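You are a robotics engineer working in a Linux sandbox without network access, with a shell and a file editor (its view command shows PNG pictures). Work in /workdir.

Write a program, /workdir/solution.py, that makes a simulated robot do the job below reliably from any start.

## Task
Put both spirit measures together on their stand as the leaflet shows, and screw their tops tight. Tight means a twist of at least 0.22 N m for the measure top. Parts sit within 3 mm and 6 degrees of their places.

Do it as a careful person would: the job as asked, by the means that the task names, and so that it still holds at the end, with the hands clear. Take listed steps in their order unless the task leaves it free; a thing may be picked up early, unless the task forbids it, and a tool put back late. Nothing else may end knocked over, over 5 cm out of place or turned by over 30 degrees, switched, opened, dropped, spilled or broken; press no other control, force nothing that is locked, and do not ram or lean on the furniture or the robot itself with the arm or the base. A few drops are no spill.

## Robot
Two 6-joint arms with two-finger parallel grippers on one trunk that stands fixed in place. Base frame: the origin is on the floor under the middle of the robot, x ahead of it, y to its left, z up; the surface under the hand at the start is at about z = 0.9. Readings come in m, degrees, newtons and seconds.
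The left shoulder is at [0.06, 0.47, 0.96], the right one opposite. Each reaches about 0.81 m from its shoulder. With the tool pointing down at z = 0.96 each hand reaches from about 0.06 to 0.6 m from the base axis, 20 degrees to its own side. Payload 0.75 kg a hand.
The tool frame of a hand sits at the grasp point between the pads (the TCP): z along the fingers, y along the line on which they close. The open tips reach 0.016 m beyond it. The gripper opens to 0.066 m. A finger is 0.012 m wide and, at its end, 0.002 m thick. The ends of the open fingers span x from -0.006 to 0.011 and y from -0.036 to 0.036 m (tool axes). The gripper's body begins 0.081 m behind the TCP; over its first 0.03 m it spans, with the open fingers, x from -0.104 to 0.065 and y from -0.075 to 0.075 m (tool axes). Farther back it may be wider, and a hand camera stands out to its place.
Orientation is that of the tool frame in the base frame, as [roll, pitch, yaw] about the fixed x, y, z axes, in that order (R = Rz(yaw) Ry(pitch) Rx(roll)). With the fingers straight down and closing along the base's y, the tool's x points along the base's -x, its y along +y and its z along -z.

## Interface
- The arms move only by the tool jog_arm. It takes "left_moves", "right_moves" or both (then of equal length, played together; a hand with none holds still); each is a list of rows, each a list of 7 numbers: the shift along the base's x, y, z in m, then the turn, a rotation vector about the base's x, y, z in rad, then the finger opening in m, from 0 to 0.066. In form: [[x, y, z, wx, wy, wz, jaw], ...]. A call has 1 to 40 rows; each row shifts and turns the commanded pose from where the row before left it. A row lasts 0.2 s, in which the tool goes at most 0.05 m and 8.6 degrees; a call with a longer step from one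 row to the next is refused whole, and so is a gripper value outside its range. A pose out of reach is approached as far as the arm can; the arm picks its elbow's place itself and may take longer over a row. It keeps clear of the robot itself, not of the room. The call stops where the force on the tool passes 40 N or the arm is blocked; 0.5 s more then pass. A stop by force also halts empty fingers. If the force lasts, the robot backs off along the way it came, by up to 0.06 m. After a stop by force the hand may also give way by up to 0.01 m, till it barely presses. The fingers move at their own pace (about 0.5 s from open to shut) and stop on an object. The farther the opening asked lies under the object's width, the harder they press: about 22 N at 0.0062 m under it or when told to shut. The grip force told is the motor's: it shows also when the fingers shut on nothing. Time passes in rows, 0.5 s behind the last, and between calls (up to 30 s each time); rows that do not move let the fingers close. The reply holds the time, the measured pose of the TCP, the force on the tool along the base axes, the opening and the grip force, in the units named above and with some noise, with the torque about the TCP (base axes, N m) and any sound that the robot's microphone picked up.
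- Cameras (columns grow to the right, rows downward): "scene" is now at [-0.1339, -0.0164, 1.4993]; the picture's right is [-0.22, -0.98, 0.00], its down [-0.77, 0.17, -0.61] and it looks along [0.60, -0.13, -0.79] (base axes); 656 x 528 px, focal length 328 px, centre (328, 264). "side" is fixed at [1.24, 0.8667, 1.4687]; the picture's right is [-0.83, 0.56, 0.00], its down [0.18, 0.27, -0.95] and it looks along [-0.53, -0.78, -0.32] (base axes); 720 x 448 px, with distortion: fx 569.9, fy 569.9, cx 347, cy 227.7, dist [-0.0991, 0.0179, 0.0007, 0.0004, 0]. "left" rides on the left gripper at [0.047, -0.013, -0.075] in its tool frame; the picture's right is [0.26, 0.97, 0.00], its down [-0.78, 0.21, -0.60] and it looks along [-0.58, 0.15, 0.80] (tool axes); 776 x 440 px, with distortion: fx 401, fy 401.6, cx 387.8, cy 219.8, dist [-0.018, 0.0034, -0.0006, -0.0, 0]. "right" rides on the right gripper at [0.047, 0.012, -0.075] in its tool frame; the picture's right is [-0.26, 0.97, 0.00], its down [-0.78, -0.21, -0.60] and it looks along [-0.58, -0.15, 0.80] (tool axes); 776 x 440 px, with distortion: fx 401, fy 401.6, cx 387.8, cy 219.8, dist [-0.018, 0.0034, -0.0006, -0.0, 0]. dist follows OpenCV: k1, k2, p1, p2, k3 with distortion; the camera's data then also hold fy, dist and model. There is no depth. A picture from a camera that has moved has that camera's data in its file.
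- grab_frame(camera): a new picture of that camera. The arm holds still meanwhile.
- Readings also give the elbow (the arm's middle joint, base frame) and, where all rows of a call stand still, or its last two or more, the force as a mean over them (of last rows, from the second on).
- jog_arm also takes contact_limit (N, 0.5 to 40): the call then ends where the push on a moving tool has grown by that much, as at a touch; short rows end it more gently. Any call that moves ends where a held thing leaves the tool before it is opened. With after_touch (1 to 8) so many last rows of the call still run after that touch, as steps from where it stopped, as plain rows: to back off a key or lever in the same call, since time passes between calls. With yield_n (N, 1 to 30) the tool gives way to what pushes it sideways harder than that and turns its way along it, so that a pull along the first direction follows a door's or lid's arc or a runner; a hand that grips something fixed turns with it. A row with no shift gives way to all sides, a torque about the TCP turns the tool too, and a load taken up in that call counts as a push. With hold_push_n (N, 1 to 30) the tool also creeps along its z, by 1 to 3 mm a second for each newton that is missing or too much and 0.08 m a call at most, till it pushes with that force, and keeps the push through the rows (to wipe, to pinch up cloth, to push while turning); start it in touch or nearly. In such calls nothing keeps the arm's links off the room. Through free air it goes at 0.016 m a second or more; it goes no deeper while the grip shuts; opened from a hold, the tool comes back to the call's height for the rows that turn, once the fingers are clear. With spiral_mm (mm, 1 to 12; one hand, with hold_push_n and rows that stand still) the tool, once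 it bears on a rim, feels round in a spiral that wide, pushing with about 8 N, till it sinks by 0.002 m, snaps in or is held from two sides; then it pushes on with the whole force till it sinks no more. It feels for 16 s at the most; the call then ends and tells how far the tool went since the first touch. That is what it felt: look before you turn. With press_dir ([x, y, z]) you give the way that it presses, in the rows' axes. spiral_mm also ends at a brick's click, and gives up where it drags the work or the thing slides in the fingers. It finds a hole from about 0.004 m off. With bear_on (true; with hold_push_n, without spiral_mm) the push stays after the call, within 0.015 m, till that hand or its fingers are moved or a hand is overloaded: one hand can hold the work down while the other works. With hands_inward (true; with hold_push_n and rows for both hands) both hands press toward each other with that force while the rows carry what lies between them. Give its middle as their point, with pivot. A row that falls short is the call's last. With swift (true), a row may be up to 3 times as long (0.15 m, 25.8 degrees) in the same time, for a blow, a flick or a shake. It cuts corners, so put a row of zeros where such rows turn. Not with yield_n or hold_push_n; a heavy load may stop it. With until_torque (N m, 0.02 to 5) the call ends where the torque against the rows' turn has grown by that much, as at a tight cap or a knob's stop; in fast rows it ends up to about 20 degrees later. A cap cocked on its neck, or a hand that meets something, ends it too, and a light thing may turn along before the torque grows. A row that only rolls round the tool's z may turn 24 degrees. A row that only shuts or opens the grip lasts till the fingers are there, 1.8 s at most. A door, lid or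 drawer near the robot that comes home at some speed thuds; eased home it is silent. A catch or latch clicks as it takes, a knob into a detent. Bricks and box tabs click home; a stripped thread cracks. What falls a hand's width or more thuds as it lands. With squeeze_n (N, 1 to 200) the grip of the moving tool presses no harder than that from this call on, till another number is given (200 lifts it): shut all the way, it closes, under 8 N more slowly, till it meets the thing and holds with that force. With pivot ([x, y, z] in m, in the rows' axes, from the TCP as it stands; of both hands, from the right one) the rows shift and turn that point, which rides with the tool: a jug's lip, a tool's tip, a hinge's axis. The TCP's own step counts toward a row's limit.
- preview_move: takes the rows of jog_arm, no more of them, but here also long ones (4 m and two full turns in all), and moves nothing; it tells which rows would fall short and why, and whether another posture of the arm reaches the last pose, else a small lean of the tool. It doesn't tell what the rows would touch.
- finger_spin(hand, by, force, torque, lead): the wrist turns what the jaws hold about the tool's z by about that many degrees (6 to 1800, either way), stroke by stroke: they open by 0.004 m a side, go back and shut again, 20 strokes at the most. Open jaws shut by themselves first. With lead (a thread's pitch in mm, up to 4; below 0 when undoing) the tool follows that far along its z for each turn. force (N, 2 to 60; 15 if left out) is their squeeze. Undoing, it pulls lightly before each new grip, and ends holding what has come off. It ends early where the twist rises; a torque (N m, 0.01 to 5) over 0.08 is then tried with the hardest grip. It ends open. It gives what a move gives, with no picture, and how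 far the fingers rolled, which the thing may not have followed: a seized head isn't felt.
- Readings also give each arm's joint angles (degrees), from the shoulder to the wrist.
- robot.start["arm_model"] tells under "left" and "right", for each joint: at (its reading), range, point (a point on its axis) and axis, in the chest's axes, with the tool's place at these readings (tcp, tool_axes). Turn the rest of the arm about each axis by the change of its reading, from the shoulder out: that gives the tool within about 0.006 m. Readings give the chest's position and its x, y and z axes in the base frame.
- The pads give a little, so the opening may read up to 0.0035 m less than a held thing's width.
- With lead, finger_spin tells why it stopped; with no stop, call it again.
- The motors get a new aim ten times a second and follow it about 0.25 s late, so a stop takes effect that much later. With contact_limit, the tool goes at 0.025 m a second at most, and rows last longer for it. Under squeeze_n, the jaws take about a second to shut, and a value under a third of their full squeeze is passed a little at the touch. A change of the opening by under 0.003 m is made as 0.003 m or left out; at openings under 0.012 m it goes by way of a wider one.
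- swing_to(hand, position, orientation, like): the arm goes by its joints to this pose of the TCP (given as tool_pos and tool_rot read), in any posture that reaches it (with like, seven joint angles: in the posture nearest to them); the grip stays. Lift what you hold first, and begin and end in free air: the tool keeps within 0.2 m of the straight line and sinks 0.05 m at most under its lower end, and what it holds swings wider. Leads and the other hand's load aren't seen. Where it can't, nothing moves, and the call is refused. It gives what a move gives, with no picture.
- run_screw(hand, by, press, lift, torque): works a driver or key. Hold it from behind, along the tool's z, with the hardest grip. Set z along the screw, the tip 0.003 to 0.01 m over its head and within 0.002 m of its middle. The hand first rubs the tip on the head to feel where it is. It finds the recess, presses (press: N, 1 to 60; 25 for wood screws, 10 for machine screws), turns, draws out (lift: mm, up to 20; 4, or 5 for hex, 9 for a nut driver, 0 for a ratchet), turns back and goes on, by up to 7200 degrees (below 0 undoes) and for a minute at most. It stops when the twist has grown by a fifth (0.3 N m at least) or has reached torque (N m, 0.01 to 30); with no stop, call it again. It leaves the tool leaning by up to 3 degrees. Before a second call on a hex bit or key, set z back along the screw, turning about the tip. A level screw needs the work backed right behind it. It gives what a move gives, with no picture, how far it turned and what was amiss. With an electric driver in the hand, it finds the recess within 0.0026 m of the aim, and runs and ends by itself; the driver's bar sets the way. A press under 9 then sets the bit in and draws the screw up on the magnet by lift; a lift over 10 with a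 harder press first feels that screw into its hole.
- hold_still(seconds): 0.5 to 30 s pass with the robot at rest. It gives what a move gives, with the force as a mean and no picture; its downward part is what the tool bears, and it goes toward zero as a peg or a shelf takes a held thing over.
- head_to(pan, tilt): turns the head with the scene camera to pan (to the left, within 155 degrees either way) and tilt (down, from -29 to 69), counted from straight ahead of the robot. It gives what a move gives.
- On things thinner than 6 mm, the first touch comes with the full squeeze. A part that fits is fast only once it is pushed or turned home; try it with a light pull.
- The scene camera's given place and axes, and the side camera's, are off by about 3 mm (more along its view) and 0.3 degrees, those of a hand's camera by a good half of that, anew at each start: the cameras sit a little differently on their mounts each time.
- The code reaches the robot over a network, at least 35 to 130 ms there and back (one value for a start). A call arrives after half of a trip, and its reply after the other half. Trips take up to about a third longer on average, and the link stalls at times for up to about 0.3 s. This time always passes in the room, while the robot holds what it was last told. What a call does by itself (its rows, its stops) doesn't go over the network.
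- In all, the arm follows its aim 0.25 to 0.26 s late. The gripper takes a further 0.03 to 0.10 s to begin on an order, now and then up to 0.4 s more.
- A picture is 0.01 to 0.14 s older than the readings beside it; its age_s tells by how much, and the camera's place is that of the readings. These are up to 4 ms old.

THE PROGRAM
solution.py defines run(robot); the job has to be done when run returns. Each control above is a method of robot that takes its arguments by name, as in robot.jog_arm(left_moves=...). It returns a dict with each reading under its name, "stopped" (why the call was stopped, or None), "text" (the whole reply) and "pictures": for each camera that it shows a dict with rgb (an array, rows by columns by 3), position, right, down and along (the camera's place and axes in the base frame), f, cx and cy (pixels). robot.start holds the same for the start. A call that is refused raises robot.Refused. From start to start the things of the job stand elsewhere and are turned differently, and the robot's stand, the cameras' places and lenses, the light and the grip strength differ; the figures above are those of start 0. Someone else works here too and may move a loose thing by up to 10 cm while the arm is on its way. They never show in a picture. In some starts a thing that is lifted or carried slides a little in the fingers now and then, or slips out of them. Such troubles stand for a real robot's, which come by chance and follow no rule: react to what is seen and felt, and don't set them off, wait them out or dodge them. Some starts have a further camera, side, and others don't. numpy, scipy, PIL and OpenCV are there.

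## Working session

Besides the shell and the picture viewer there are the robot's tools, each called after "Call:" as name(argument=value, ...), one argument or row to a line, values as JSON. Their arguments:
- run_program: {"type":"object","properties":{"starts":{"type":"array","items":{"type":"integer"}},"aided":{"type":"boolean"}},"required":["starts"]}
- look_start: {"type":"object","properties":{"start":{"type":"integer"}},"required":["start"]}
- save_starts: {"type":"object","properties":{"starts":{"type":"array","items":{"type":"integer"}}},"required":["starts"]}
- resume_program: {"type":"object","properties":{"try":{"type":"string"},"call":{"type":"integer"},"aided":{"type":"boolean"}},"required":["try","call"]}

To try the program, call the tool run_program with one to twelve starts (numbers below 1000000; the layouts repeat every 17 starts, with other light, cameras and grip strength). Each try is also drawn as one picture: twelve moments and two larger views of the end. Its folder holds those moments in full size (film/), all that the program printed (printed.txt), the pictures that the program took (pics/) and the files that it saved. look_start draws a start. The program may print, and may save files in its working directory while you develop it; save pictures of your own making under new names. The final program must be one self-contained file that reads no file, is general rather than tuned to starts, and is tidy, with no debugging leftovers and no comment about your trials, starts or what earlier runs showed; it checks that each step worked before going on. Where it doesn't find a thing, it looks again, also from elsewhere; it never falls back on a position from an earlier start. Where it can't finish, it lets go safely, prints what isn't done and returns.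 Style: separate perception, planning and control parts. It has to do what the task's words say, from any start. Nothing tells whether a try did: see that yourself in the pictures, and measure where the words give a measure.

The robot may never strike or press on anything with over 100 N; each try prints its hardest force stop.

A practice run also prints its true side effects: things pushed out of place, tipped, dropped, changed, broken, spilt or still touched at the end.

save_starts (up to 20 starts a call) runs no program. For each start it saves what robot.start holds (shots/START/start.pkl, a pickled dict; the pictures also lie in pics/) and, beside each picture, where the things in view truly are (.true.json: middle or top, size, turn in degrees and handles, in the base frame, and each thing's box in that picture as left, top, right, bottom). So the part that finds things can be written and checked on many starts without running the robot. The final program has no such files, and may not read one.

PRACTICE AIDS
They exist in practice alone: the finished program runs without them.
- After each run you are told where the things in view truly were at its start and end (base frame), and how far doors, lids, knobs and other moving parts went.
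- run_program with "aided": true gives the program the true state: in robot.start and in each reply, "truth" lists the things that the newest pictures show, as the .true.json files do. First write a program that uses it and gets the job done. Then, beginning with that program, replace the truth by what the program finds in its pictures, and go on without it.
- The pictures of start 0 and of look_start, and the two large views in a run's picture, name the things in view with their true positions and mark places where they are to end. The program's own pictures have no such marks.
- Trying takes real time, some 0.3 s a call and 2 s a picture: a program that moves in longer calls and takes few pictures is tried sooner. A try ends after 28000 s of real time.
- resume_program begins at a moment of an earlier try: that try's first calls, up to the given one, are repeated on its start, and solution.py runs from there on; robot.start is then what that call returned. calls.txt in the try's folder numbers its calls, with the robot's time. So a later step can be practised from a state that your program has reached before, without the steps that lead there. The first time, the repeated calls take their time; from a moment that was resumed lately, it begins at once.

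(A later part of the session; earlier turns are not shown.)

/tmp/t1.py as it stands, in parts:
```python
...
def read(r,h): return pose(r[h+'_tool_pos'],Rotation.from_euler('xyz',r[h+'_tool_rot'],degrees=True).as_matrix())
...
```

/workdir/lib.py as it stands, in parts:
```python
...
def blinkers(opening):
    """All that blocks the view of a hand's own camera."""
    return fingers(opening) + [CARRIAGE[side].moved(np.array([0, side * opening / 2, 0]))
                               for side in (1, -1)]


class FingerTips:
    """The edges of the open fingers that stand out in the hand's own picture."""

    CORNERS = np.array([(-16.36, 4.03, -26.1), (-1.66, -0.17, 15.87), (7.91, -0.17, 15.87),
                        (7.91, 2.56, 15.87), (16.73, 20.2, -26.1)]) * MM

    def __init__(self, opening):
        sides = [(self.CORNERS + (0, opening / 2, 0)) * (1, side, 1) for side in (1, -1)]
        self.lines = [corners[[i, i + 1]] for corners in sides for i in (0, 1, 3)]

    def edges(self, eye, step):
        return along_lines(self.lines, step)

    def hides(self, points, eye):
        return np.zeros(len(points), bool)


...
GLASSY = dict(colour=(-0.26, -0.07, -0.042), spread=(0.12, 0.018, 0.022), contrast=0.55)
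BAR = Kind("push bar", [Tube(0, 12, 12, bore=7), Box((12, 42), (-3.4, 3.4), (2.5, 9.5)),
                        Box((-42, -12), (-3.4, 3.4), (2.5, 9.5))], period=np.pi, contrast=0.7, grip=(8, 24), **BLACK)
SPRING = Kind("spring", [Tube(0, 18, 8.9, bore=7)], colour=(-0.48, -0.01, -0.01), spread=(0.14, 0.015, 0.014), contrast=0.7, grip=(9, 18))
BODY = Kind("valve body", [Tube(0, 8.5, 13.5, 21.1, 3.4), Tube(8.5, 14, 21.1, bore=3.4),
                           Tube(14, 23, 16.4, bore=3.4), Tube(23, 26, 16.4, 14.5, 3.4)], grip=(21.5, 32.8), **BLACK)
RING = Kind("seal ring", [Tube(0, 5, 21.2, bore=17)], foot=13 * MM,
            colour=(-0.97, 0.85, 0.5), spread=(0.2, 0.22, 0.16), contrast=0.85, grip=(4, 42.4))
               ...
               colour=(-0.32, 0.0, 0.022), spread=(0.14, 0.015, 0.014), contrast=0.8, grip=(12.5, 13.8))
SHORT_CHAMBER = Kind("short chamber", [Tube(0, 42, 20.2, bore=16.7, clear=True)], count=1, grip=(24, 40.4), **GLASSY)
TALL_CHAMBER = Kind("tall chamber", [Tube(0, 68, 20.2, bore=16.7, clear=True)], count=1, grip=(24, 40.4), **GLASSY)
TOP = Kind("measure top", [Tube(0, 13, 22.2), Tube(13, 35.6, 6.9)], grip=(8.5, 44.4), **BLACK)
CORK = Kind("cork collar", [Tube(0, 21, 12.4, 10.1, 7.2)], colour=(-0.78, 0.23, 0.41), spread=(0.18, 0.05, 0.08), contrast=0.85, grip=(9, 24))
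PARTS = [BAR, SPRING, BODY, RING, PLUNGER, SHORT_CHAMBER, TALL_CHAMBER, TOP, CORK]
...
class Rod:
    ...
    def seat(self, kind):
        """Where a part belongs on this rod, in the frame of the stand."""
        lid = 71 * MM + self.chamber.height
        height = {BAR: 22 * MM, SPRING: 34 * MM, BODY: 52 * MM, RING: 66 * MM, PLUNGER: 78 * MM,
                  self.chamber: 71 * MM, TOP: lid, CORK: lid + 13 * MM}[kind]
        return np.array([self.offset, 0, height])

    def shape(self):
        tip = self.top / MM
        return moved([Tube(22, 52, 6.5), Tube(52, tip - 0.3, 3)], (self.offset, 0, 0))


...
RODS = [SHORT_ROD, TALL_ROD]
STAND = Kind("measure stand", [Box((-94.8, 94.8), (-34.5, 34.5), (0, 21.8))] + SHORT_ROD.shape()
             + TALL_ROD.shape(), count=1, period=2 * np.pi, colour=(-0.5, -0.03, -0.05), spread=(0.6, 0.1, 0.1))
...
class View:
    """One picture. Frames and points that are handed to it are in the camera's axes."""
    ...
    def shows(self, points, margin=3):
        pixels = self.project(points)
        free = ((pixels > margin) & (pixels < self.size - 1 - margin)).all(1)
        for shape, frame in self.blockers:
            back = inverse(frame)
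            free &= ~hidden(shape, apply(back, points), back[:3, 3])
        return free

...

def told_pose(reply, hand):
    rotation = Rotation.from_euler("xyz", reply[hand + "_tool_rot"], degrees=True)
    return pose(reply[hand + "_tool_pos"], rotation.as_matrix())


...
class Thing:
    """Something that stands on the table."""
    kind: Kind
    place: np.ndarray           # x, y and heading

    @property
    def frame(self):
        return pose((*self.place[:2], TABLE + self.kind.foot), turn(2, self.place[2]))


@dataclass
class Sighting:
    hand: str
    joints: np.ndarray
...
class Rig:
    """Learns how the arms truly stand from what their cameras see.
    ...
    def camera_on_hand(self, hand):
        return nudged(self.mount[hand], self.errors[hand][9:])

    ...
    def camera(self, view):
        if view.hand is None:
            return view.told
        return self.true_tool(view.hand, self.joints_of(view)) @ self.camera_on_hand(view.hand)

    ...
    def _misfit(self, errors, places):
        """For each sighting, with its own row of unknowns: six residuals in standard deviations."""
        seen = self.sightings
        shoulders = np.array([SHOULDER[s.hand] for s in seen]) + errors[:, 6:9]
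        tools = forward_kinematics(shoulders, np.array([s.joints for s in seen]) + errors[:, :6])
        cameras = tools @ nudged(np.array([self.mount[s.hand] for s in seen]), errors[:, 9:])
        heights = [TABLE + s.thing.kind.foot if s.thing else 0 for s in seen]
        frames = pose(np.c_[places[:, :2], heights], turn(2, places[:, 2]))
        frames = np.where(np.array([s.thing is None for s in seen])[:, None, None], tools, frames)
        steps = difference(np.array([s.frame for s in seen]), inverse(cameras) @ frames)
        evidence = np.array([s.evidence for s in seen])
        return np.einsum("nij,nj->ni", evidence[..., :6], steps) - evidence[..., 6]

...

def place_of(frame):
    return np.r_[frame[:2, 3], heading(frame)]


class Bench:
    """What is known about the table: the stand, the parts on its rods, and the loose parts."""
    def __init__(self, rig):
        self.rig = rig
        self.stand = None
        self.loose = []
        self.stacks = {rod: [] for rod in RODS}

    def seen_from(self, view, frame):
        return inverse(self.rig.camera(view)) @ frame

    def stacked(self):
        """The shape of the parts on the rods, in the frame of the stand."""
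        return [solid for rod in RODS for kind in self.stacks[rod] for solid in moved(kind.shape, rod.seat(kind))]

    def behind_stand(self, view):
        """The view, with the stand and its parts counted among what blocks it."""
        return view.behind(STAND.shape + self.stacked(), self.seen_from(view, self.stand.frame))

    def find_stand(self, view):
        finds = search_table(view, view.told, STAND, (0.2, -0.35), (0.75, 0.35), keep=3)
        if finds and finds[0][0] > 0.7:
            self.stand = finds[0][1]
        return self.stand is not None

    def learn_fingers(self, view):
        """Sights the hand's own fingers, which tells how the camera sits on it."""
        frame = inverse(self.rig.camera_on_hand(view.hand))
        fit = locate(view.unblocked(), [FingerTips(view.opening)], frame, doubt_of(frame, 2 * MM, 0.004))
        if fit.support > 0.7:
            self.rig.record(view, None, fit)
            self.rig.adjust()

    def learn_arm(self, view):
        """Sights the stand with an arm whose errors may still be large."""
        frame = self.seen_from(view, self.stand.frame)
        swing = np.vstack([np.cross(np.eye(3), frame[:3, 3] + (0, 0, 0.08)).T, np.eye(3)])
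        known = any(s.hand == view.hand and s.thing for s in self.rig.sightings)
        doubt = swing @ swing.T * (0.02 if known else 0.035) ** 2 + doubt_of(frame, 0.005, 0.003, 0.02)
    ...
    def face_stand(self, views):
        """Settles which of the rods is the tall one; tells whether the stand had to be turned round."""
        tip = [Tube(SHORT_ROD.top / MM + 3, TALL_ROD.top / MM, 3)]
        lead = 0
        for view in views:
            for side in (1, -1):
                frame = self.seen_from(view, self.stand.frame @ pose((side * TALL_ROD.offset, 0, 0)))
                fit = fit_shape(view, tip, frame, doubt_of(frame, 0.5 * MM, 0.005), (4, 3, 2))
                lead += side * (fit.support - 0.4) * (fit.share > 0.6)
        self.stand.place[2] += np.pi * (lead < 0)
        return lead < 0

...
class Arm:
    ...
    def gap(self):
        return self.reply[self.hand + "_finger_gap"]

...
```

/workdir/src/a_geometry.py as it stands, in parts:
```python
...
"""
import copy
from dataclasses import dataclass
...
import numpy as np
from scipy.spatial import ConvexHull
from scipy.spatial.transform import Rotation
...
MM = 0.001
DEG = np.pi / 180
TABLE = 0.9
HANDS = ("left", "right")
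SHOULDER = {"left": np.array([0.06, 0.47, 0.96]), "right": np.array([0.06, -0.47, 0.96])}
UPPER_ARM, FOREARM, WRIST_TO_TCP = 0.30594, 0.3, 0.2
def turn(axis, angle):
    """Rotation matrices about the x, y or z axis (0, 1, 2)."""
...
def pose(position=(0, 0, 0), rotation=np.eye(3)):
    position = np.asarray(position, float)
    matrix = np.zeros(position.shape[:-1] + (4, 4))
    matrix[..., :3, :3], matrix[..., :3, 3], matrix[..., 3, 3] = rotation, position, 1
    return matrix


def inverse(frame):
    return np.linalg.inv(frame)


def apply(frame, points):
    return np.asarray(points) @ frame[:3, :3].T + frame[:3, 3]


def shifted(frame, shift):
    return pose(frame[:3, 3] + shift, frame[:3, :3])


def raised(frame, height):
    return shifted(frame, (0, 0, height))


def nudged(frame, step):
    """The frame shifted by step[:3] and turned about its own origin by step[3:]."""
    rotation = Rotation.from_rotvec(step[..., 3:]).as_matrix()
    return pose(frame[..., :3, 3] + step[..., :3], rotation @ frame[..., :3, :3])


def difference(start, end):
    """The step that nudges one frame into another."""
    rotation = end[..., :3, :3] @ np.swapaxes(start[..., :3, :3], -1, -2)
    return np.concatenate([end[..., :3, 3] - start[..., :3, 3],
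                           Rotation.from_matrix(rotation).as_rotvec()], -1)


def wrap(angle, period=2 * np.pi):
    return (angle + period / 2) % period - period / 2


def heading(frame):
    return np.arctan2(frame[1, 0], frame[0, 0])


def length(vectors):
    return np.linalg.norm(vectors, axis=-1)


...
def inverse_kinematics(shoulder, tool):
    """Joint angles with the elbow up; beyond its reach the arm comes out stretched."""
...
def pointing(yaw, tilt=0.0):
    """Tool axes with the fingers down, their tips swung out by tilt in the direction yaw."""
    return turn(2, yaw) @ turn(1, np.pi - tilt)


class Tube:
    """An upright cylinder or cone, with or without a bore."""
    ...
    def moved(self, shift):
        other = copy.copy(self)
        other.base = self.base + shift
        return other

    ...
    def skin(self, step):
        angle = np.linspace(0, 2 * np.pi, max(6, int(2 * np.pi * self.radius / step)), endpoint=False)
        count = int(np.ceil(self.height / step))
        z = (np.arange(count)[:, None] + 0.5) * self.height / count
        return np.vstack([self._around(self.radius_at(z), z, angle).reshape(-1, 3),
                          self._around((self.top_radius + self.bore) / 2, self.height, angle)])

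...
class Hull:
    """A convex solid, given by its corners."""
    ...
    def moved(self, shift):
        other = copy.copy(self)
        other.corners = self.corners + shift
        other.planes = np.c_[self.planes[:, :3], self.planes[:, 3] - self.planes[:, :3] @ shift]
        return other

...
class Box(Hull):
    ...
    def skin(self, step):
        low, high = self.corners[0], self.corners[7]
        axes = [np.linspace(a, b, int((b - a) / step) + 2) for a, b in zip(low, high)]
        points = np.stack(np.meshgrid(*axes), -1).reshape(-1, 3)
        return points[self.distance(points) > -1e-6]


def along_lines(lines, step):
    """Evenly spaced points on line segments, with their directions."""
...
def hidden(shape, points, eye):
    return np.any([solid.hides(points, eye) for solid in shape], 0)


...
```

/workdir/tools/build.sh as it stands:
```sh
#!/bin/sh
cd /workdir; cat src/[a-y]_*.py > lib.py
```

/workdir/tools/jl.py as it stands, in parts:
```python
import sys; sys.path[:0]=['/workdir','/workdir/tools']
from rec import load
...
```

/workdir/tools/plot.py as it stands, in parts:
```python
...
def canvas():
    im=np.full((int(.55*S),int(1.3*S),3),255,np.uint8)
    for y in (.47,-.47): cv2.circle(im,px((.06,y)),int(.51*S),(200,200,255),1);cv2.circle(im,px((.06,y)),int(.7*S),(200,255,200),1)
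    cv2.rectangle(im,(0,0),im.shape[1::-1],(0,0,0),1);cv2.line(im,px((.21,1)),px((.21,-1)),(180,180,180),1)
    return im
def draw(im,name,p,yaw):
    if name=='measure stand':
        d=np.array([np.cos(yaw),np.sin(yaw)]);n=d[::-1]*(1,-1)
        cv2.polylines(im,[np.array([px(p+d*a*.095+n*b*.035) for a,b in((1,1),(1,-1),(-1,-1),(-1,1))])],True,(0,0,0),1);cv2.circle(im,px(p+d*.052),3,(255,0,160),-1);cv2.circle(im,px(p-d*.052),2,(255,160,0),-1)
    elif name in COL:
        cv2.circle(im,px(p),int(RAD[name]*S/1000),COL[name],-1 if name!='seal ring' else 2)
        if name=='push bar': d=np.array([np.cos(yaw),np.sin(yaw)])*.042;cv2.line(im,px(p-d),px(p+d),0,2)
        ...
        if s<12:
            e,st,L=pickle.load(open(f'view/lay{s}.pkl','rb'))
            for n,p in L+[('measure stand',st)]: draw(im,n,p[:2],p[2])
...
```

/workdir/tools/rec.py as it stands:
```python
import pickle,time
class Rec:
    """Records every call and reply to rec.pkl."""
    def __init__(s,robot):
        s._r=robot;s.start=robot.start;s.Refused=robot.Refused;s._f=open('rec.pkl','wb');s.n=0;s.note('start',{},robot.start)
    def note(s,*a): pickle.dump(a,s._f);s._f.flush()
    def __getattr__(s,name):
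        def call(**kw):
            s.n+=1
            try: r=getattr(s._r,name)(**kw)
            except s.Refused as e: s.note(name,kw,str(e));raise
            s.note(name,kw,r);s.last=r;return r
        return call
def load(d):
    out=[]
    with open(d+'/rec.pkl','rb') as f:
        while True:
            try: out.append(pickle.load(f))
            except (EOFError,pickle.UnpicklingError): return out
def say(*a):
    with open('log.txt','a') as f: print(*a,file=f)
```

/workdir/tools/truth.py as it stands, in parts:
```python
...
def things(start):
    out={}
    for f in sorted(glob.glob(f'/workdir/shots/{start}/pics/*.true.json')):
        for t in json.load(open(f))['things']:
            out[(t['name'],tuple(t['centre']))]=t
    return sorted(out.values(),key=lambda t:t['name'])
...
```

View /workdir/view/m.png

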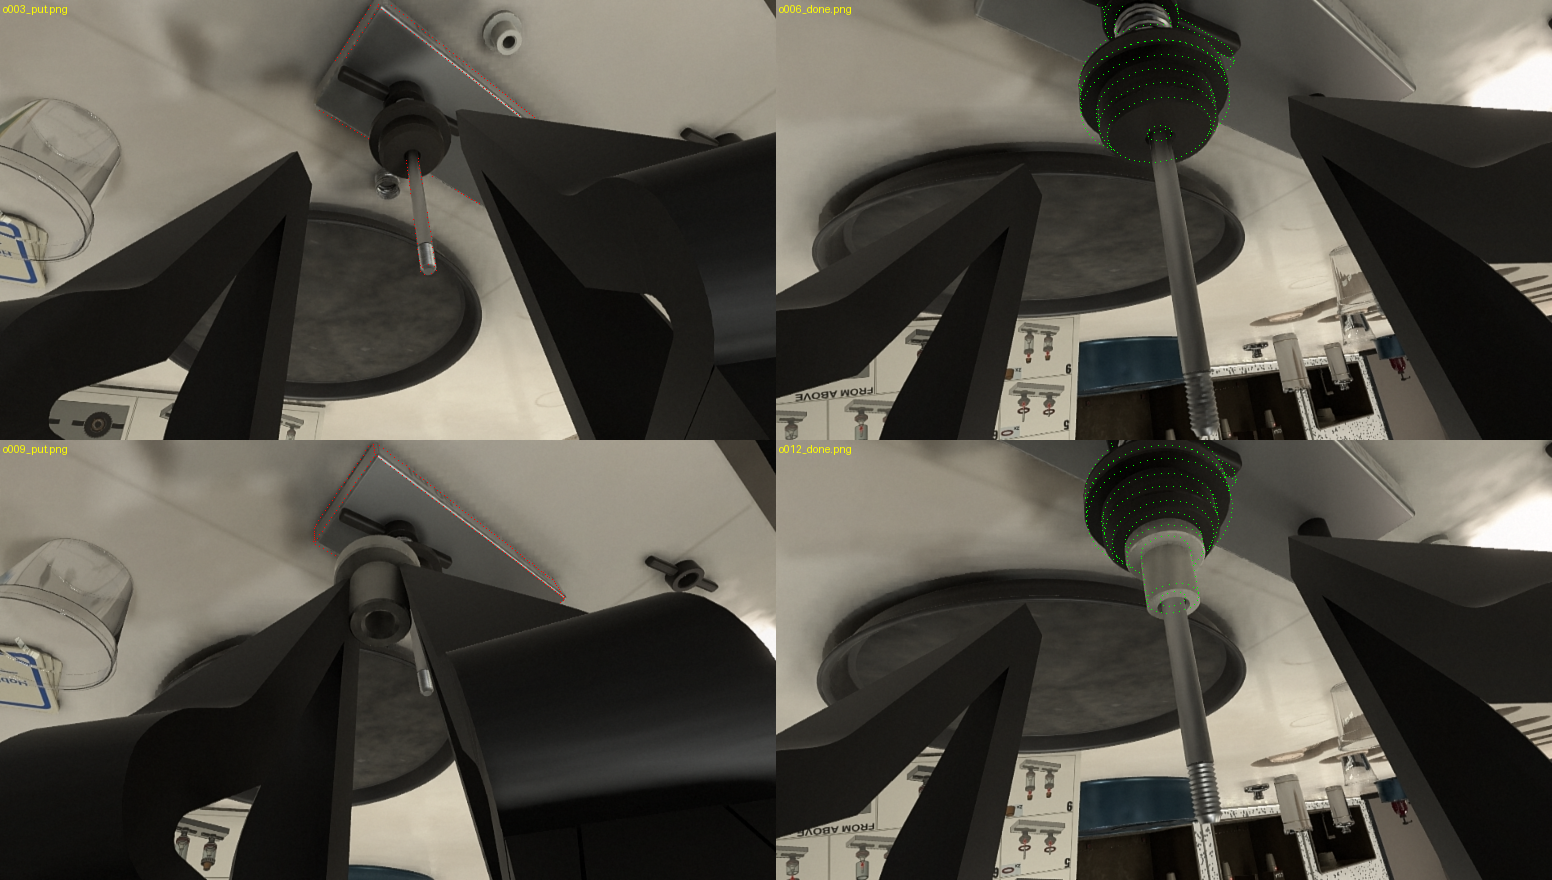

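```bash
cd /workdir; cat > src/b_models.py <<'E'
# ======================================================================================
# Models of the gripper, the parts and the stand
# ======================================================================================

FULL_OPENING = 0.066
PAD = np.array([3, 0, 10]) * MM         # middle of the pads, in the tool's axes
LENS = np.array([47, 0, -75]) * MM      # about where the hand's camera is
FINGER_CORNERS = [(-1.7, 0, 16), (7.9, 0, 16), (-1.7, 2.7, 16), (7.9, 2.7, 16), (-33, 4, -81),
                  (28, 4, -81), (-33, 43, -81), (28, 43, -81)]
CARRIAGE_CORNERS = [(-15, 12, -38), (20, 12, -38), (-15, 90, -38), (20, 90, -38),
                    (-15, 2, -81), (30, 2, -81), (-15, 90, -81), (30, 90, -81)]
FINGER = {side: Hull(np.multiply(FINGER_CORNERS, (1, side, 1))) for side in (1, -1)}
CARRIAGE = {side: Hull(np.multiply(CARRIAGE_CORNERS, (1, side, 1))) for side in (1, -1)}
GRIPPER_BODY = [Box((-36, 40), (-75, 75), (-150, -81)), Box((-104, 0), (-45, 45), (-160, -104)),
                Box((30, 68), (-36, 36), (-120, -66)), Box((-45, 45), (-45, 45), (-245, -150))]
FOREARM_RADIUS = 0.04


def fingers(opening):
    return [FINGER[side].moved(np.array([0, side * opening / 2, 0])) for side in (1, -1)]


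def blinkers(opening):
    """All that blocks the view of a hand's own camera."""
    return fingers(opening) + [CARRIAGE[side].moved(np.array([0, side * opening / 2, 0]))
                               for side in (1, -1)]


class FingerTips:
    """The edges of the open fingers that stand out in the hand's own picture."""

    CORNERS = np.array([(-16.36, 4.03, -26.1), (-1.66, -0.17, 15.87), (7.91, -0.17, 15.87),
                        (7.91, 2.56, 15.87), (16.73, 20.2, -26.1)]) * MM

    def __init__(self, opening):
        sides = [(self.CORNERS + (0, opening / 2, 0)) * (1, side, 1) for side in (1, -1)]
        self.lines = [corners[[i, i + 1]] for corners in sides for i in (0, 1, 3)]

    def edges(self, eye, step):
        return along_lines(self.lines, step)

    def hides(self, points, eye):
        return np.zeros(len(points), bool)


@dataclass(eq=False)
class Kind:
    """A sort of part. Its frame is the middle of its underside, with z along its bore."""
    name: str
    shape: list
    grip: tuple                 # height and width at which it is gripped, in millimetres
    colour: tuple               # log brightness, redness and yellowness against the table
    spread: tuple               # how much these vary
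    contrast: float = 0.75      # share of its outline that shows as edges
    count: int = 2
    foot: float = 0.0           # height above the table at which it is laid out
    period: float = 0.0         # turn after which it looks the same again; 0 if it is round

    def __post_init__(self):
        self.skin = skin(self.shape, 4 * MM)
        self.height = self.skin[:, 2].max()
        self.radius = length(self.skin[:, :2]).max()
        self.width = self.grip[1] * MM
        core = self.skin[length(self.skin[:, :2]) < (0.013 if self.period == np.pi else 0.033)]
        inward = (1, 1, 1) if self.foot else (0.7, 0.7, 1)
        self.probes = core[np.linspace(0, len(core) - 1, 14).astype(int)] * inward
        self.laid_out = pose((0, 0, self.foot))


BLACK = (-1.33, 0.025, 0.055), (0.22, 0.025, 0.035)
GLASSY = (-0.26, -0.07, -0.042), (0.12, 0.018, 0.022)
BAR = Kind("push bar", [Tube(0, 12, 12, bore=7), Box((12, 42), (-3.4, 3.4), (2.5, 9.5)),
                        Box((-42, -12), (-3.4, 3.4), (2.5, 9.5))], (8, 24), *BLACK, 0.7, period=np.pi)
SPRING = Kind("spring", [Tube(0, 18, 8.9, bore=7)], (9, 18), (-0.48, -0.01, -0.01), (0.14, 0.015, 0.014), 0.7)
BODY = Kind("valve body", [Tube(0, 8.5, 13.5, 21.1, 3.4), Tube(8.5, 14, 21.1, bore=3.4),
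                           Tube(14, 23, 16.4, bore=3.4), Tube(23, 26, 16.4, 14.5, 3.4)], (21.5, 32.8), *BLACK)
RING = Kind("seal ring", [Tube(0, 5, 21.2, bore=17)], (3, 42.4), (-0.97, 0.85, 0.5), (0.2, 0.22, 0.16), 0.85,
            foot=13 * MM)
PLUNGER = Kind("plunger", [Tube(0, 4.5, 10.8, bore=3.4), Tube(4.5, 20, 6.9, bore=3.4)], (12.5, 13.8),
               (-0.32, 0.0, 0.022), (0.14, 0.015, 0.014), 0.8)
SHORT_CHAMBER = Kind("short chamber", [Tube(0, 42, 20.2, bore=16.7, clear=True)], (22, 40.4), *GLASSY, 0.55, 1)
TALL_CHAMBER = Kind("tall chamber", [Tube(0, 68, 20.2, bore=16.7, clear=True)], (30, 40.4), *GLASSY, 0.55, 1)
TOP = Kind("measure top", [Tube(0, 13, 22.2), Tube(13, 35.6, 6.9)], (8.5, 44.4), *BLACK)
CORK = Kind("cork collar", [Tube(0, 21, 12.4, 10.1, 7.2)], (9, 24), (-0.78, 0.23, 0.41), (0.18, 0.05, 0.08), 0.85)
PARTS = [BAR, SPRING, BODY, RING, PLUNGER, SHORT_CHAMBER, TALL_CHAMBER, TOP, CORK]
RING_RAILS = skin([Box((-14, 14), (-27, 27), (-13, 0))], 4 * MM)
SLEEVE_TOP, SPIGOT_TOP = 52 * MM, 78 * MM


@dataclass(eq=False)
class Rod:
    name: str
    offset: float               # from the middle of the stand, along its length
    tip: float                  # height of its end above the table
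    chamber: Kind

    def __post_init__(self):
        lid = 71 * MM + self.chamber.height
        self.seats = {BAR: 22 * MM, SPRING: 34 * MM, BODY: SLEEVE_TOP, RING: 66 * MM, PLUNGER: SPIGOT_TOP,
                      self.chamber: 71 * MM, TOP: lid, CORK: lid + 13 * MM}
        self.shape = moved([Tube(22, 52, 6.5), Tube(52, self.tip / MM - 0.3, 3)], self.at(0))

    def at(self, height):
        """A point on this rod, in the frame of the stand."""
        return np.array([self.offset, 0, height])

    def rims(self, kind):
        """The heights of the edges on which a part can catch on its way down."""
        if kind in (BAR, SPRING):
            return [self.tip, SLEEVE_TOP]
        if kind in (RING, self.chamber):
            return [SPIGOT_TOP]
        return [self.summit(kind)]

    def summit(self, kind):
        """The height over which a part has to be lifted."""
        return self.seats[TOP] + TOP.height if kind is CORK else self.tip


SHORT_ROD = Rod("25 ml", -52 * MM, 126 * MM, SHORT_CHAMBER)
TALL_ROD = Rod("50 ml", 52 * MM, 152 * MM, TALL_CHAMBER)
RODS = [SHORT_ROD, TALL_ROD]
STAND = Kind("measure stand", [Box((-94.8, 94.8), (-34.5, 34.5), (0, 21.8))] + SHORT_ROD.shape + TALL_ROD.shape,
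             (40, 13), (-0.5, -0.03, -0.05), (0.6, 0.1, 0.1), count=1, period=2 * np.pi)
LEAFLET = [(kind, rod) for kind in PARTS for rod in RODS if kind in rod.seats]


E
python3 - <<'E'
def sub(f,a,b):
    s=open(f).read();assert a in s,(f,a);open(f,'w').write(s.replace(a,b))
f='src/d_world.py'
sub(f,'''    place: np.ndarray           # x, y and heading

    @property
    def frame(self):
        return pose((*self.place[:2], TABLE + self.kind.foot), turn(2, self.place[2]))
''','''    place: np.ndarray           # x, y and heading
    rest: np.ndarray = None     # its frame as seen from that place

    def __post_init__(self):
        self.rest = self.kind.laid_out if self.rest is None else self.rest

    @property
    def frame(self):
        return on_table(self.place) @ self.rest
''')
sub(f,'''def told_pose(reply, hand):''','''def on_table(place):
    place = np.asarray(place, float)
    return pose(place * (1, 1, 0) + (0, 0, TABLE), turn(2, place[..., 2]))


def place_of(frame):
    return np.r_[frame[:2, 3], heading(frame)]


def told_pose(reply, hand):''')
sub(f,'''        heights = [TABLE + s.thing.kind.foot if s.thing else 0 for s in seen]
        frames = pose(np.c_[places[:, :2], heights], turn(2, places[:, 2]))
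''','''        frames = on_table(places) @ np.array([s.thing.rest if s.thing else np.eye(4) for s in seen])
''')
f='src/d_world2.py'
sub(f,'''def place_of(frame):
    return np.r_[frame[:2, 3], heading(frame)]


''','')
sub(f,'moved(kind.shape, rod.seat(kind))','moved(kind.shape, rod.at(rod.seats[kind]))')
sub(f,'SHORT_ROD.top / MM + 3, TALL_ROD.top / MM','SHORT_ROD.tip / MM + 3, TALL_ROD.tip / MM')
E
cat > src/e_plan.py <<'E'
# ======================================================================================
# Planning
# ======================================================================================

REACH = 0.585                   # from shoulder to wrist, with the elbow still a little bent
WORK_RADIUS = 0.48              # from the shoulder, within which a top can be screwed on
SKIM = 0.998                    # height of the TCP at which the fingers clear the loose parts
CRUISE = 1.11                   # the same for the stand
JOINT_LIMITS = np.array([(-100, 100), (-85, 78), (0, 160), (-120, 120), (12, 120), (-165, 165)]) * DEG
TILTS = np.array([0, 10, 20, 30, 35]) * DEG
YAWS = np.array([0, 15, -15, 30, -30, 45, -45, 60, -60, 75, -75, 90, -90, 110, -110]) * DEG
LEAD_IN = 12 * MM               # by how much a part clears a rod before it is lowered onto it


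def reachable(hand, tools, reach=REACH):
    joints = inverse_kinematics(SHOULDER[hand], tools)
    stretch = length(tools[..., :3, 3] - WRIST_TO_TCP * tools[..., :3, 2] - SHOULDER[hand])
    return (stretch <= reach) & ((joints > JOINT_LIMITS[:, 0]) & (joints < JOINT_LIMITS[:, 1])).all(-1)


def bearing(hand, point):
    return np.arctan2(point[1] - SHOULDER[hand][1], point[0] - SHOULDER[hand][0])


def stance_of(hand, tool):
    """A pose as bearing, distance and height from the shoulder, yaw against the bearing, and tilt."""
    x, y, z = tool[:3, 3]
    yaw, course = np.arctan2(-tool[0, 1], tool[1, 1]), bearing(hand, (x, y))
    tilt = np.arctan2(tool[0, 2] * np.cos(yaw) + tool[1, 2] * np.sin(yaw), -tool[2, 2])
    return np.array([course, length(tool[:2, 3] - SHOULDER[hand][:2]), z, wrap(yaw - course), tilt])


def tool_of(hand, stance):
    course, distance, z, yaw, tilt = stance
    x, y = SHOULDER[hand][:2] + distance * np.array([np.cos(course), np.sin(course)])
    return pose((x, y, z), pointing(course + yaw, tilt))


def drawn_in(hand, stance):
    """The stance, brought towards the shoulder as far as is needed to reach it."""
    _, distance, z, yaw, tilt = stance
    rise = z + WRIST_TO_TCP * np.cos(tilt) - SHOULDER[hand][2]
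    lean = WRIST_TO_TCP * np.sin(tilt)
    farthest = lean * np.cos(yaw) + np.sqrt((REACH + 0.005) ** 2 - rise ** 2 - (lean * np.sin(yaw)) ** 2)
    return np.r_[stance[0], min(distance, farthest), stance[2:]]


def arch(hand, start, goal, height):
    """Poses that lead up from the start, across at a height and down to the goal."""
    first, last = stance_of(hand, start), stance_of(hand, goal)
    high = [drawn_in(hand, np.r_[end[:2], max(end[2], height), end[3:]]) for end in (first, last)]
    poses = []
    for a, b in zip([first] + high, high + [last]):
        scale = np.array([0.025 / max(a[1], b[1]), 0.025, 0.02, 7 * DEG, 5 * DEG])
        count = int(np.ceil(length((b - a) / scale) - 0.1))
        poses += [tool_of(hand, drawn_in(hand, a + (b - a) * min((k + 1) / count, 1)))
                  for k in range(count and count + 1)]
    return poses[:-1] + [goal]


def between(start, end, step=0.02):
    """Poses along the straight line from one pose to another, both included."""
    change = difference(start, end)
    count = int(max(length(change[:3]) / step, length(change[3:]) / (5 * DEG))) + 1
    return [nudged(start, change * k / count) for k in range(count + 1)]


def parking(hand):
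    return tool_of(hand, (0, 0.2, 1.15, 0, 0))


def vantage(point, yaw, tilt, height, angle=22 * DEG):
    """The pose, at a given height, from which the camera sees a point at an angle off the fingers' line."""
    rotation = pointing(yaw, tilt)
    lens = rotation @ LENS
    ahead = (height + lens[2] - point[2]) * np.tan(tilt + angle)
    return pose((*(point[:2] - lens[:2] - ahead * np.array([np.cos(yaw), np.sin(yaw)])), height), rotation)


def grasp_of(kind, tilt, twist=0.0):
    """The tool's pose in the frame of a part that it grips."""
    rotation = pointing(twist, tilt)
    pad = PAD * (kind is not TOP, 1, 1)     # a top has to sit on the axis about which the wrist rolls
    height = kind.grip[0] * MM + (kind is not RING) * 3 * MM * np.sin(tilt)
    return pose(np.array([0, 0, height]) - rotation @ pad, rotation)


def opening_for(kind):
    return min(kind.width + 0.022, FULL_OPENING)


def clearance(hand, tools, solids, points, load=()):
    """The least distance from the points to solids that ride with the tool, the forearm and a load."""
    least = 0.05
    for tool in tools:
        near = points[length(points - tool[:3, 3]) < 0.33]
        joints = inverse_kinematics(SHOULDER[hand], tool)
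        wrist = tool[:3, 3] - WRIST_TO_TCP * tool[:3, 2]
        forearm = (turn(2, joints[0]) @ turn(1, joints[1] + joints[2]))[:, 2]
        beside = near - wrist - np.clip((near - wrist) @ forearm, -FOREARM, 0)[:, None] * forearm
        local = apply(inverse(tool), near)
        gaps = [solid.distance(local) for solid in solids] + [length(beside) - FOREARM_RADIUS]
        if load:
            kind, held = load
            gaps += [solid.distance(apply(inverse(held), local)) for solid in kind.shape]
        lowest = min(apply(tool, box.corners)[:, 2].min() for box in GRIPPER_BODY)
        least = min(least, lowest - TABLE, *(gap.min(initial=least) for gap in gaps))
    return least


@dataclass
class Pick:
    hand: str
    thing: Thing
    grasp: np.ndarray           # the tool's pose in the thing's frame
    spin: float                 # turn of that frame about its axis, for round things
    hover: np.ndarray           # the tool's pose for a last look at the thing
    cost: float

    @property
    def frame(self):
        return self.thing.frame @ pose(rotation=turn(2, self.spin))


@dataclass
class Mounting:
    spin: float                 # turn of the part against the stand
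    release: float              # height of the part at which it is let go
    hover: np.ndarray           # the tool's pose for a last look at part and stand
    cost: float


class Planner:
    """Chooses poses and paths that are within reach and touch nothing."""

    def __init__(self, bench):
        self.bench = bench

    def obstacles(self, but=None):
        """Points on all things on the table, leaving out one loose thing or one rod with its parts."""
        bench = self.bench
        own = [STAND.shape[0].skin(8 * MM)] + [self.stack_skin(rod) for rod in RODS if rod is not but]
        points = [apply(bench.stand.frame, np.vstack(own))]
        points += [apply(thing.frame, thing.kind.skin) for thing in bench.loose if thing is not but]
        points += [apply(on_table(place) @ RING.laid_out, RING_RAILS) for place in bench.holders]
        return np.vstack(points)

    def stack_skin(self, rod):
        return np.vstack([skin(rod.shape, 4 * MM)]
                         + [kind.skin + rod.at(rod.seats[kind]) for kind in self.bench.stacks[rod]])

    def route(self, hand, start, goal, opening, load=()):
        """The lowest arch from one pose to another that keeps well clear of everything."""
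        solids, points = fingers(opening) + GRIPPER_BODY, self.obstacles()
        needed = min(0.018, clearance(hand, [start, goal], solids, points, load) - 0.002)
        routes = []
        for height in (0, SKIM + 0.015, 1.06, CRUISE, CRUISE + 0.03):
            poses = arch(hand, start, goal, height)
            routes.append((clearance(hand, poses, solids, points, load), poses))
            if routes[-1][0] >= needed:
                return poses
        return max(routes, key=lambda route: route[0])[1]

    def hover(self, hand, point, yaw, tilt, heights, load=(), angle=22 * DEG):
        """The first pose, over the given heights, from which a point is seen past the stand."""
        bench = self.bench
        solids, points = fingers(FULL_OPENING) + GRIPPER_BODY, self.obstacles()
        into = inverse(bench.stand.frame)
        for height in heights:
            tool = vantage(point, yaw, tilt, height, angle)
            in_sight = length(apply(into, point)[:2]) < 0.06 or not hidden(
                STAND.shape + bench.stacked(), apply(into, [point]), apply(into @ tool, LENS))[0]
            if in_sight and reachable(hand, tool) and clearance(hand, [tool], solids, points, load) > 0.012:
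                return tool
        return None

    def lookouts(self, hand, point, tilt=15 * DEG, heights=(1.06, CRUISE), angle=27 * DEG):
        """Poses from which a point is seen, from several sides."""
        for yaw in bearing(hand, point) + YAWS[[0, 3, 4, 7, 8]]:
            tool = self.hover(hand, np.asarray(point), yaw, tilt, heights, angle=angle)
            if tool is not None:
                yield tool

    def picks(self, thing, hands=HANDS, tilts=TILTS):
        """The ways of picking a thing up, the easiest first."""
        kind, frame = thing.kind, thing.frame
        points, options = self.obstacles(thing), []
        solids = fingers(opening_for(kind)) + GRIPPER_BODY
        for hand, tilt, offset in itertools.product(hands, tilts, YAWS):
            yaw = bearing(hand, frame[:3, 3]) + offset
            spin = yaw - heading(frame)
            twist = wrap(spin, np.pi) if kind.period or thing.rest[2, 3] > 0 else 0.0
            if abs(twist) > (38 * DEG if kind.period else 22 * DEG):
                continue
            twist *= bool(kind.period)
            pick = Pick(hand, thing, grasp_of(kind, tilt, twist), spin - twist, None, 0.0)
            tool = pick.frame @ pick.grasp
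            tools = np.array(between(tool, raised(tool, kind.height + LEAD_IN), 0.03))
            if reachable(hand, tools).all():
                pick.cost = strain(hand, tool) + abs(tilt - 12 * DEG)
                options.append((pick, tools, yaw, tilt))
        for pick, tools, yaw, tilt in sorted(options, key=lambda option: option[0].cost):
            room = clearance(pick.hand, tools, solids, points)
            if room > (0.002 if kind is RING else 0.006):
                middle = apply(frame, (0, 0, kind.height / 2))
                pick.hover = self.hover(pick.hand, middle, yaw, tilt, (SKIM, 1.05, CRUISE))
                if pick.hover is not None:
                    yield pick

    def over_rod(self, rod, height, spin):
        """The frame of a part that is centred on a rod."""
        return self.bench.stand.frame @ pose(rod.at(height), turn(2, spin))

    def mounting(self, hand, kind, held, rod):
        """The easiest way of lowering a held part onto a rod, or None."""
        stand, grasp, best = self.bench.stand.frame, inverse(held), None
        others, own = self.obstacles(rod), apply(stand, self.stack_skin(rod))
        solids = fingers(kind.width + 0.012) + GRIPPER_BODY
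        facing = bearing(hand, apply(stand, rod.at(0))) - heading(stand) - np.arctan2(-grasp[0, 1], grasp[1, 1])
        for spin in (0.0, np.pi) if kind.period else facing + YAWS:
            high = self.over_rod(rod, rod.summit(kind) + LEAD_IN, spin) @ grasp
            cost = strain(hand, high)
            if best and cost > best.cost or not reachable(hand, high):
                continue
            for release in np.arange(rod.seats[kind], rod.rims(kind)[-1] - 6 * MM, 3 * MM):
                low = self.over_rod(rod, release, spin) @ grasp
                if clearance(hand, [low], GRIPPER_BODY, own) > 2 * MM:
                    break
            else:
                continue
            cost += (release - rod.seats[kind]) / 0.02
            tools = np.array(between(low, high, 0.03))
            if best and cost > best.cost or not reachable(hand, tools).all():
                continue
            if clearance(hand, tools, solids, others) > 0.007:
                course, _, height, yaw, tilt = stance_of(hand, high)
                hover = self.hover(hand, apply(stand, rod.at(0.022)), course + yaw, tilt,
                                   (height, height + 0.03), (kind, held))
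                best = best if hover is None else Mounting(spin, release, hover, cost)
        return best

    def direct(self, thing, rod):
        """The easiest pick from which a thing can go straight onto its rod, or None."""
        mountings, best, lowest = {}, None, np.inf
        for pick in self.picks(thing, tilts=TILTS[:1] if thing.kind is TOP else TILTS):
            if pick.cost > lowest:
                break
            key = pick.hand, pick.grasp.round(4).tobytes()
            if key not in mountings:
                mountings[key] = self.mounting(pick.hand, thing.kind, inverse(pick.grasp), rod)
            if mountings[key] and pick.cost + mountings[key].cost < lowest:
                best, lowest = pick, pick.cost + mountings[key].cost
        return best

    def spots(self, thing, avoid=None):
        """Bare places with room for a thing and the fingers round it."""
        bench = self.bench
        taken = self.obstacles(thing)[:, :2]
        taken = np.vstack([taken, bench.unknown] + ([] if avoid is None else [avoid]))
        room = cKDTree(taken).query(bench.bare)[0] - thing.kind.radius
        fits = (room > 0.022) & (np.round(bench.bare / 0.01) % 2 == 0).all(1)
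        return bench.bare[fits], room[fits]

    def setting_down(self, hand, kind, held, spot, but=None):
        """The frame in which a held part is best set down on a spot, or None."""
        grasp, points = inverse(held), self.obstacles(but)
        solids = fingers(kind.width + 0.014) + GRIPPER_BODY
        for spin in bearing(hand, spot) - np.arctan2(-grasp[0, 1], grasp[1, 1]) + YAWS[:9]:
            frame = on_table((*spot, spin))
            tools = np.array(between(frame @ grasp, raised(frame @ grasp, 0.06), 0.03))
            if reachable(hand, tools).all() and clearance(hand, tools, solids, points, (kind, held)) > 0.01:
                return frame
        return None

    def ferry(self, thing, hand, useful, avoid=None):
        """A pick, and a spot towards a hand where the thing is of use; None if there are none."""
        spots, room = self.spots(thing, avoid)
        far = np.maximum(length(spots - SHOULDER[hand][:2]), 0.42)
        order = np.argsort(3 * far + length(spots - thing.place[:2]) - 4 * np.minimum(room, 0.05))
        picks = list({(pick.hand, round(pick.grasp[2, 2], 2)): pick for pick in list(self.picks(thing))[::-1]}.values())
        for spot in spots[order]:
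            for pick in sorted(picks, key=lambda pick: pick.cost):
                frame = self.setting_down(pick.hand, thing.kind, inverse(pick.grasp), spot, thing)
                if frame is not None:
                    with self.bench.supposing(thing, place_of(frame)):
                        if useful(thing):
                            return pick, spot
                    break
        return None

    def main_hand(self):
        """The hand on whose side most of the parts lie."""
        return HANDS[int(np.mean([thing.place[1] for thing in self.bench.loose] or [0]) < 0)]

    def within_reach(self, hand, place, radius=WORK_RADIUS):
        rods = apply(on_table(place), [rod.at(0) for rod in RODS])[:, :2]
        return length(rods - SHOULDER[hand][:2]).max() < radius

    def sweep(self, goal, margin=0.0):
        """Points that cover the table over which the stand slides to a goal."""
        plan = np.stack(np.meshgrid(np.linspace(-1, 1, 15) * (0.095 + margin),
                                    np.linspace(-1, 1, 7) * (0.035 + margin), [0]), -1).reshape(-1, 3)
        places = np.linspace(self.bench.stand.place, goal, 7)
        return np.vstack([apply(on_table(place), plan)[:, :2] for place in places])

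    def in_the_way(self, goal):
        swept = cKDTree(self.sweep(goal))
        return [thing for thing in self.bench.loose
                if swept.query(apply(thing.frame, thing.kind.skin)[:, :2])[0].min() < 0.025]

    def stand_goal(self, hand):
        """The place within a hand's reach to which the stand is brought with the least ado."""
        bench, options = self.bench, []
        start, unknown = bench.stand.place, cKDTree(bench.unknown)
        rails = cKDTree(np.array(bench.holders or [(9, 9, 0)])[:, :2])
        grid = bench.bare[(np.round(bench.bare / 0.01) % 2 == 0).all(1)]
        for spot, swing in itertools.product(grid, np.array([0, 12, -12, 24, -24]) * DEG):
            goal = np.r_[spot, start[2] + swing]
            if self.within_reach(hand, goal, WORK_RADIUS - 0.015) and not self.within_reach(hand, goal, 0.43):
                swept = self.sweep(goal)
                if unknown.query(swept)[0].min() > 0.008 and rails.query(swept)[0].min() > 0.07:
                    options.append((len(self.in_the_way(goal)) + 12 * length(spot - start[:2]) + abs(swing), goal))
        return min(options, key=lambda option: option[0])[1] if options else None

    def drag(self, goal):
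        """The next pull that brings the stand towards a goal: hand, rod, grasp pose and shift."""
        stand, options = self.bench.stand.frame, []
        for rod, hand, tilt, offset in itertools.product(RODS, HANDS, TILTS[-2:], YAWS[:11]):
            here = apply(stand, rod.at(0))
            shift = apply(on_table(goal), rod.at(0)) - here
            shift *= min(1, 0.1 / length(shift))
            tool = pose(here, turn(2, bearing(hand, here + shift / 2) + offset)) @ grasp_of(STAND, tilt)
            back = shifted(tool, -0.05 * np.r_[tool[:2, 2] / length(tool[:2, 2]), 0])
            ends = np.array([tool, raised(back, 0.05), shifted(tool, shift)])
            if reachable(hand, ends).all():
                cost = strain(hand, tool) - 25 * length(apply(on_table(goal), rod.at(0)) - here)
                options.append((cost, hand, rod, tool, back, shift))
        solids = fingers(0.03) + GRIPPER_BODY
        loose = np.vstack([apply(thing.frame, thing.kind.skin) for thing in self.bench.loose])
        for _, hand, rod, tool, back, shift in sorted(options, key=lambda option: option[0]):
            way_in = [raised(back, 0.05), back] + between(back, tool)
            way_out = [shifted(step, shift) for step in way_in]
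            if (clearance(hand, way_in, solids, self.obstacles(rod)) > 0.008
                    and clearance(hand, between(tool, way_out[-1]) + way_out, solids, loose) > 0.006):
                return hand, rod, way_in, shift
        return None


def strain(hand, tool):
    """A cost for poses with the wrist twisted or the arm stretched."""
    stretch = length(tool[:3, 3] - WRIST_TO_TCP * tool[:3, 2] - SHOULDER[hand])
    return 0.5 * abs(stance_of(hand, tool)[3]) + max(stretch - 0.55, 0) / 0.04


E
sed -i 's/^import copy$/import copy\nimport itertools\nfrom contextlib import contextmanager/; s/^from scipy.spatial import ConvexHull$/from scipy.spatial import ConvexHull, cKDTree/' src/a_geometry.py
python3 - <<'E'
def sub(f,a,b):
    s=open(f).read();assert a in s,(f,a);open(f,'w').write(s.replace(a,b))
f='/workdir/src/d_world2.py'
sub(f,'''        self.stacks = {rod: [] for rod in RODS}
''','''        self.stacks = {rod: [] for rod in RODS}
        self.holders = []       # places of the rails on which the seal rings are laid out
        self.bare = None        # points where the table may be used
        self.unknown = None     # points where it may not

    @contextmanager
    def supposing(self, thing, place):
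        """Lets a thing stand upright at another place for a while."""
        before = thing.place, thing.rest
        thing.place, thing.rest = place, np.eye(4)
        try:
            yield
        finally:
            thing.place, thing.rest = before

    def chart(self, views):
        """Marks out the bare table among the parts, and the holder of the rings."""
        rings = [thing for thing in self.loose if thing.rest[2, 3] > 0]
        for ring in rings:
            ring.place[2] = np.arctan2(*(rings[0].place - rings[-1].place)[1::-1]) if len(rings) > 1 else np.pi / 2
        self.holders = [ring.place.copy() for ring in rings]
        known = np.vstack([apply(thing.frame, thing.kind.skin)[:, :2] for thing in self.loose + [self.stand]])
        grid = np.stack(np.meshgrid(np.arange(10, 85), np.arange(-85, 86)), -1).reshape(-1, 2) * 0.01
        sides = ConvexHull(known).equations
        among = (grid @ sides[:, :2].T + sides[:, 2]).max(1) < 0.03
        plain = cKDTree(known).query(grid)[0] < 0.02
        for view in views:
            points = apply(inverse(self.rig.camera(view)), np.c_[grid, np.full(len(grid), TABLE)])
            tints = view.tints[view.at(points)]
            plain |= view.shows(points) & (points[:, 2] > 0.05) & (tints[:, 0] > -0.5) & (length(tints[:, 1:]) < 0.06)
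        self.bare, self.unknown = grid[among & plain], grid[~(among & plain)]
''')
E
sh tools/build.sh
cat > tools/mklay.py <<'E'
import sys; sys.path[:0]=['/workdir','/workdir/tools']
from rec import load
from lib import *
import pickle
K={k.name:k for k in PARTS}
for s in range(12):
    R=load(f'runs/013_start{s}');rig=Rig(R[0][2]);b=Bench(rig);G=[(kw['camera'],r) for n,kw,r in R if n=='grab_frame']
    e,st,L=pickle.load(open(f'view/lay{s}.pkl','rb'));rig.errors=e;b.stand=Thing(STAND,st);b.loose=[Thing(K[n],p) for n,p in L]
    V=[View(r['pictures'][c],c,.066) for c,r in G[1:]]
    for v in V: v.blockers=[(blinkers(.066),inverse(rig.camera_on_hand(v.hand)))]
    b.chart(V);pickle.dump((b.bare,b.unknown,b.holders),open(f'view/chart{s}.pkl','wb'))
E
python3 tools/mklay.py
cat > tools/simplan.py <<'E'
import sys; sys.path[:0]=['/workdir','/workdir/tools']
from lib import *
from truth import things
import pickle,time,plot
K={k.name:k for k in PARTS};ims=[]
for s in map(int,sys.argv[1:]):
    b=Bench(None);P=Planner(b);t0=time.time()
    if s<12:
        e,st,L=pickle.load(open(f'view/lay{s}.pkl','rb'));b.stand=Thing(STAND,st);b.loose=[Thing(K[n],p) for n,p in L];b.chart([])
        b.bare,b.unknown,_=pickle.load(open(f'view/chart{s}.pkl','rb'))
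    else:
        T=things(s);pl=lambda t:np.r_[t['centre'][:2],t['yaw']*DEG]
        b.stand=[Thing(STAND,pl(t)) for t in T if 'stand' in t['name']][0];b.loose=[Thing(K[t['name']],pl(t)) for t in T if t['name'] in K];b.chart([])
        g=np.vstack([b.bare,b.unknown]);sd=ConvexHull(b.bare).equations;m=(g@sd[:,:2].T+sd[:,2]).max(1)<.012;b.bare,b.unknown=g[m],g[~m]
    im=plot.canvas()
    for p in b.bare: im[plot.px(p)[::-1]]=(0,200,0)
    for t in b.loose+[b.stand]: plot.draw(im,t.kind.name,t.place[:2],t.place[2])
    h=P.main_hand();goal=P.stand_goal(h);log=[]
    def ferry(t,useful,avoid=None):
        r=P.ferry(t,h,useful,avoid)
        if r is None: log.append('NOFERRY '+t.kind.name);return False
        pk,spot=r;f=P.setting_down(pk.hand,t.kind,inverse(pk.grasp),spot,t);cv2.arrowedLine(im,plot.px(t.place),plot.px(spot),(0,0,255) if avoid is not None else (255,0,0),1,tipLength=.1);t.place,t.rest=place_of(f),np.eye(4);log.append('f'+pk.hand[0]);return True
    if goal is None: log.append('NOGOAL')
    else:
        for t in P.in_the_way(goal): ferry(t,lambda t:next(P.picks(t),None),P.sweep(goal,.012))
        for k in range(8):
            if P.within_reach(h,b.stand.place): break
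            d=P.drag(goal)
            if d is None: log.append('NODRAG');break
            hand,rod,way,shift=d;log.append('D'+hand[0])
            for j in range(10):
                F=b.stand.frame;A=apply(F,rod.at(0))+shift/10;dy=(shift/10)@F[:3,1]*np.sign(rod.offset)/.244;y=b.stand.place[2]+dy;b.stand.place=np.r_[A[:2]-rod.offset*np.array([np.cos(y),np.sin(y)]),y]
            plot.draw(im,'measure stand',b.stand.place[:2],b.stand.place[2])
    t1=time.time()
    for kind,rod in LEAFLET:
        c=[t for t in b.loose if t.kind is kind]
        if c:
            o=[p for p in (P.direct(t,rod) for t in c) if p]
            if not o and ferry(min(c,key=lambda t:length(t.place[:2]-b.stand.place[:2])),lambda t:P.direct(t,rod)): o=[p for p in (P.direct(t,rod) for t in c) if p]
            if o:
                p=min(o,key=lambda p:p.cost);m=P.mounting(p.hand,kind,inverse(p.grasp),rod);b.loose.remove(p.thing);log.append(f'{p.hand[0].upper()}{np.arccos(-p.grasp[2,2])/DEG:.0f}'+(f'^{(m.release-rod.seats[kind])/MM:.0f}' if m.release>rod.seats[kind] else ''))
            else: log.append('FAIL')
        b.stacks[rod].append(kind)
    print(s,' '.join(log),f'{t1-t0:.0f}s {time.time()-t1:.0f}s',flush=True);cv2.putText(im,str(s),(4,16),0,.6,(0,0,0),1);cv2.imwrite(f'view/plan{s}.png',im)
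E
export OMP_NUM_THREADS=1; (timeout 500 python3 tools/simplan.py 0 1 2 3 4 5 6 7 > /tmp/a.txt 2>&1 &  timeout 500 python3 tools/simplan.py 8 9 10 11 12 13 14 15 16 > /tmp/b.txt 2>&1; wait); cat /tmp/a.txt /tmp/b.txt
```

```text
0 NOFERRY spring fr fr Dr Dr R0^9 NOFERRY push bar FAIL R10 R30 R10 R10 R10 R10 R10 fl R20 fl R20 R10 R0 R0 R10 R10 2s 7s
1 fr NOFERRY push bar fr Dl Dl Dl R10^6 NOFERRY push bar FAIL fl R10 fl R30 R10 R10 R10 R10 fl R10 fl R10 fl R10 R10 R0 R0 R10 R10 2s 25s
2 fr Dl Dr fl R10^6 NOFERRY push bar FAIL R10 fl R30 R10 R20 R10 R10 fl R20 fl R20 R35 R10 R0 R0 R10 R10 1s 10s
8 fr fr fr Dl Dr R10^6 NOFERRY push bar FAIL R30 fl R30 R10 R10 R10 R10 R10 fl R10 fl R10 R10 R0 R0 R10 R30 2s 10s
9 fr fr fr Dr Dl R10^6 NOFERRY push bar FAIL fl R10 fl R30 R10 R20 R10 R10 R20 fl R10 fl R10 R10 R0 R0 R10 R20 2s 19s
10 fr fr Dr Dl R10^6 NOFERRY push bar FAIL L35 fl R30 R10 R10 R10 R10 R10 R30 L35 R10 R0 R0 R20 R0 2s 14s
11 fr fr fr NOFERRY push bar Dr Dl R10^6 NOFERRY push bar FAIL R10 fl R30 R10 R10 R10 R10 R10 fl R20 L35 R10 R0 R0 R10 R10 2s 5s
12 fr fr Dr Dr Dl R0^9 NOFERRY push bar FAIL fl R10 fl R30 R10 R10 R10 R10 R30 fl R10 fl R10 R10 R0 R10 R20 2s 21s
13 NOFERRY push bar fr fr Dr Dl Dr R10^6 NOFERRY push bar FAIL fl R0 fl R30 R10 R10 R10 R10 fl R10 fl R10 R10 R10 R0 R10 R10 2s 10s
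14 NOFERRY push bar NOFERRY push bar Dr Dl NOFERRY push bar FAIL NOFERRY push bar FAIL L30 fl R30 R10 R10 R10 R20 L30 fl R10 L35 R10 R0 R10 R10 1s 5s
15 fr fr fr NOFERRY push bar fr fr Dl Dr Dr Dr NOFERRY push bar FAIL NOFERRY push bar FAIL fl R20 fl R35 R20 R10 R10 R10 R10 fl R10 fl R10 R10 R0 R10 R10 3s 7s
16 NOFERRY push bar fr Dl Dr NOFERRY push bar FAIL NOFERRY push bar FAIL R10 R30 R10 R10 R10 R10 fl R10 fl R10 fl R20 R10 R0 R10 R20 1s 5s
```

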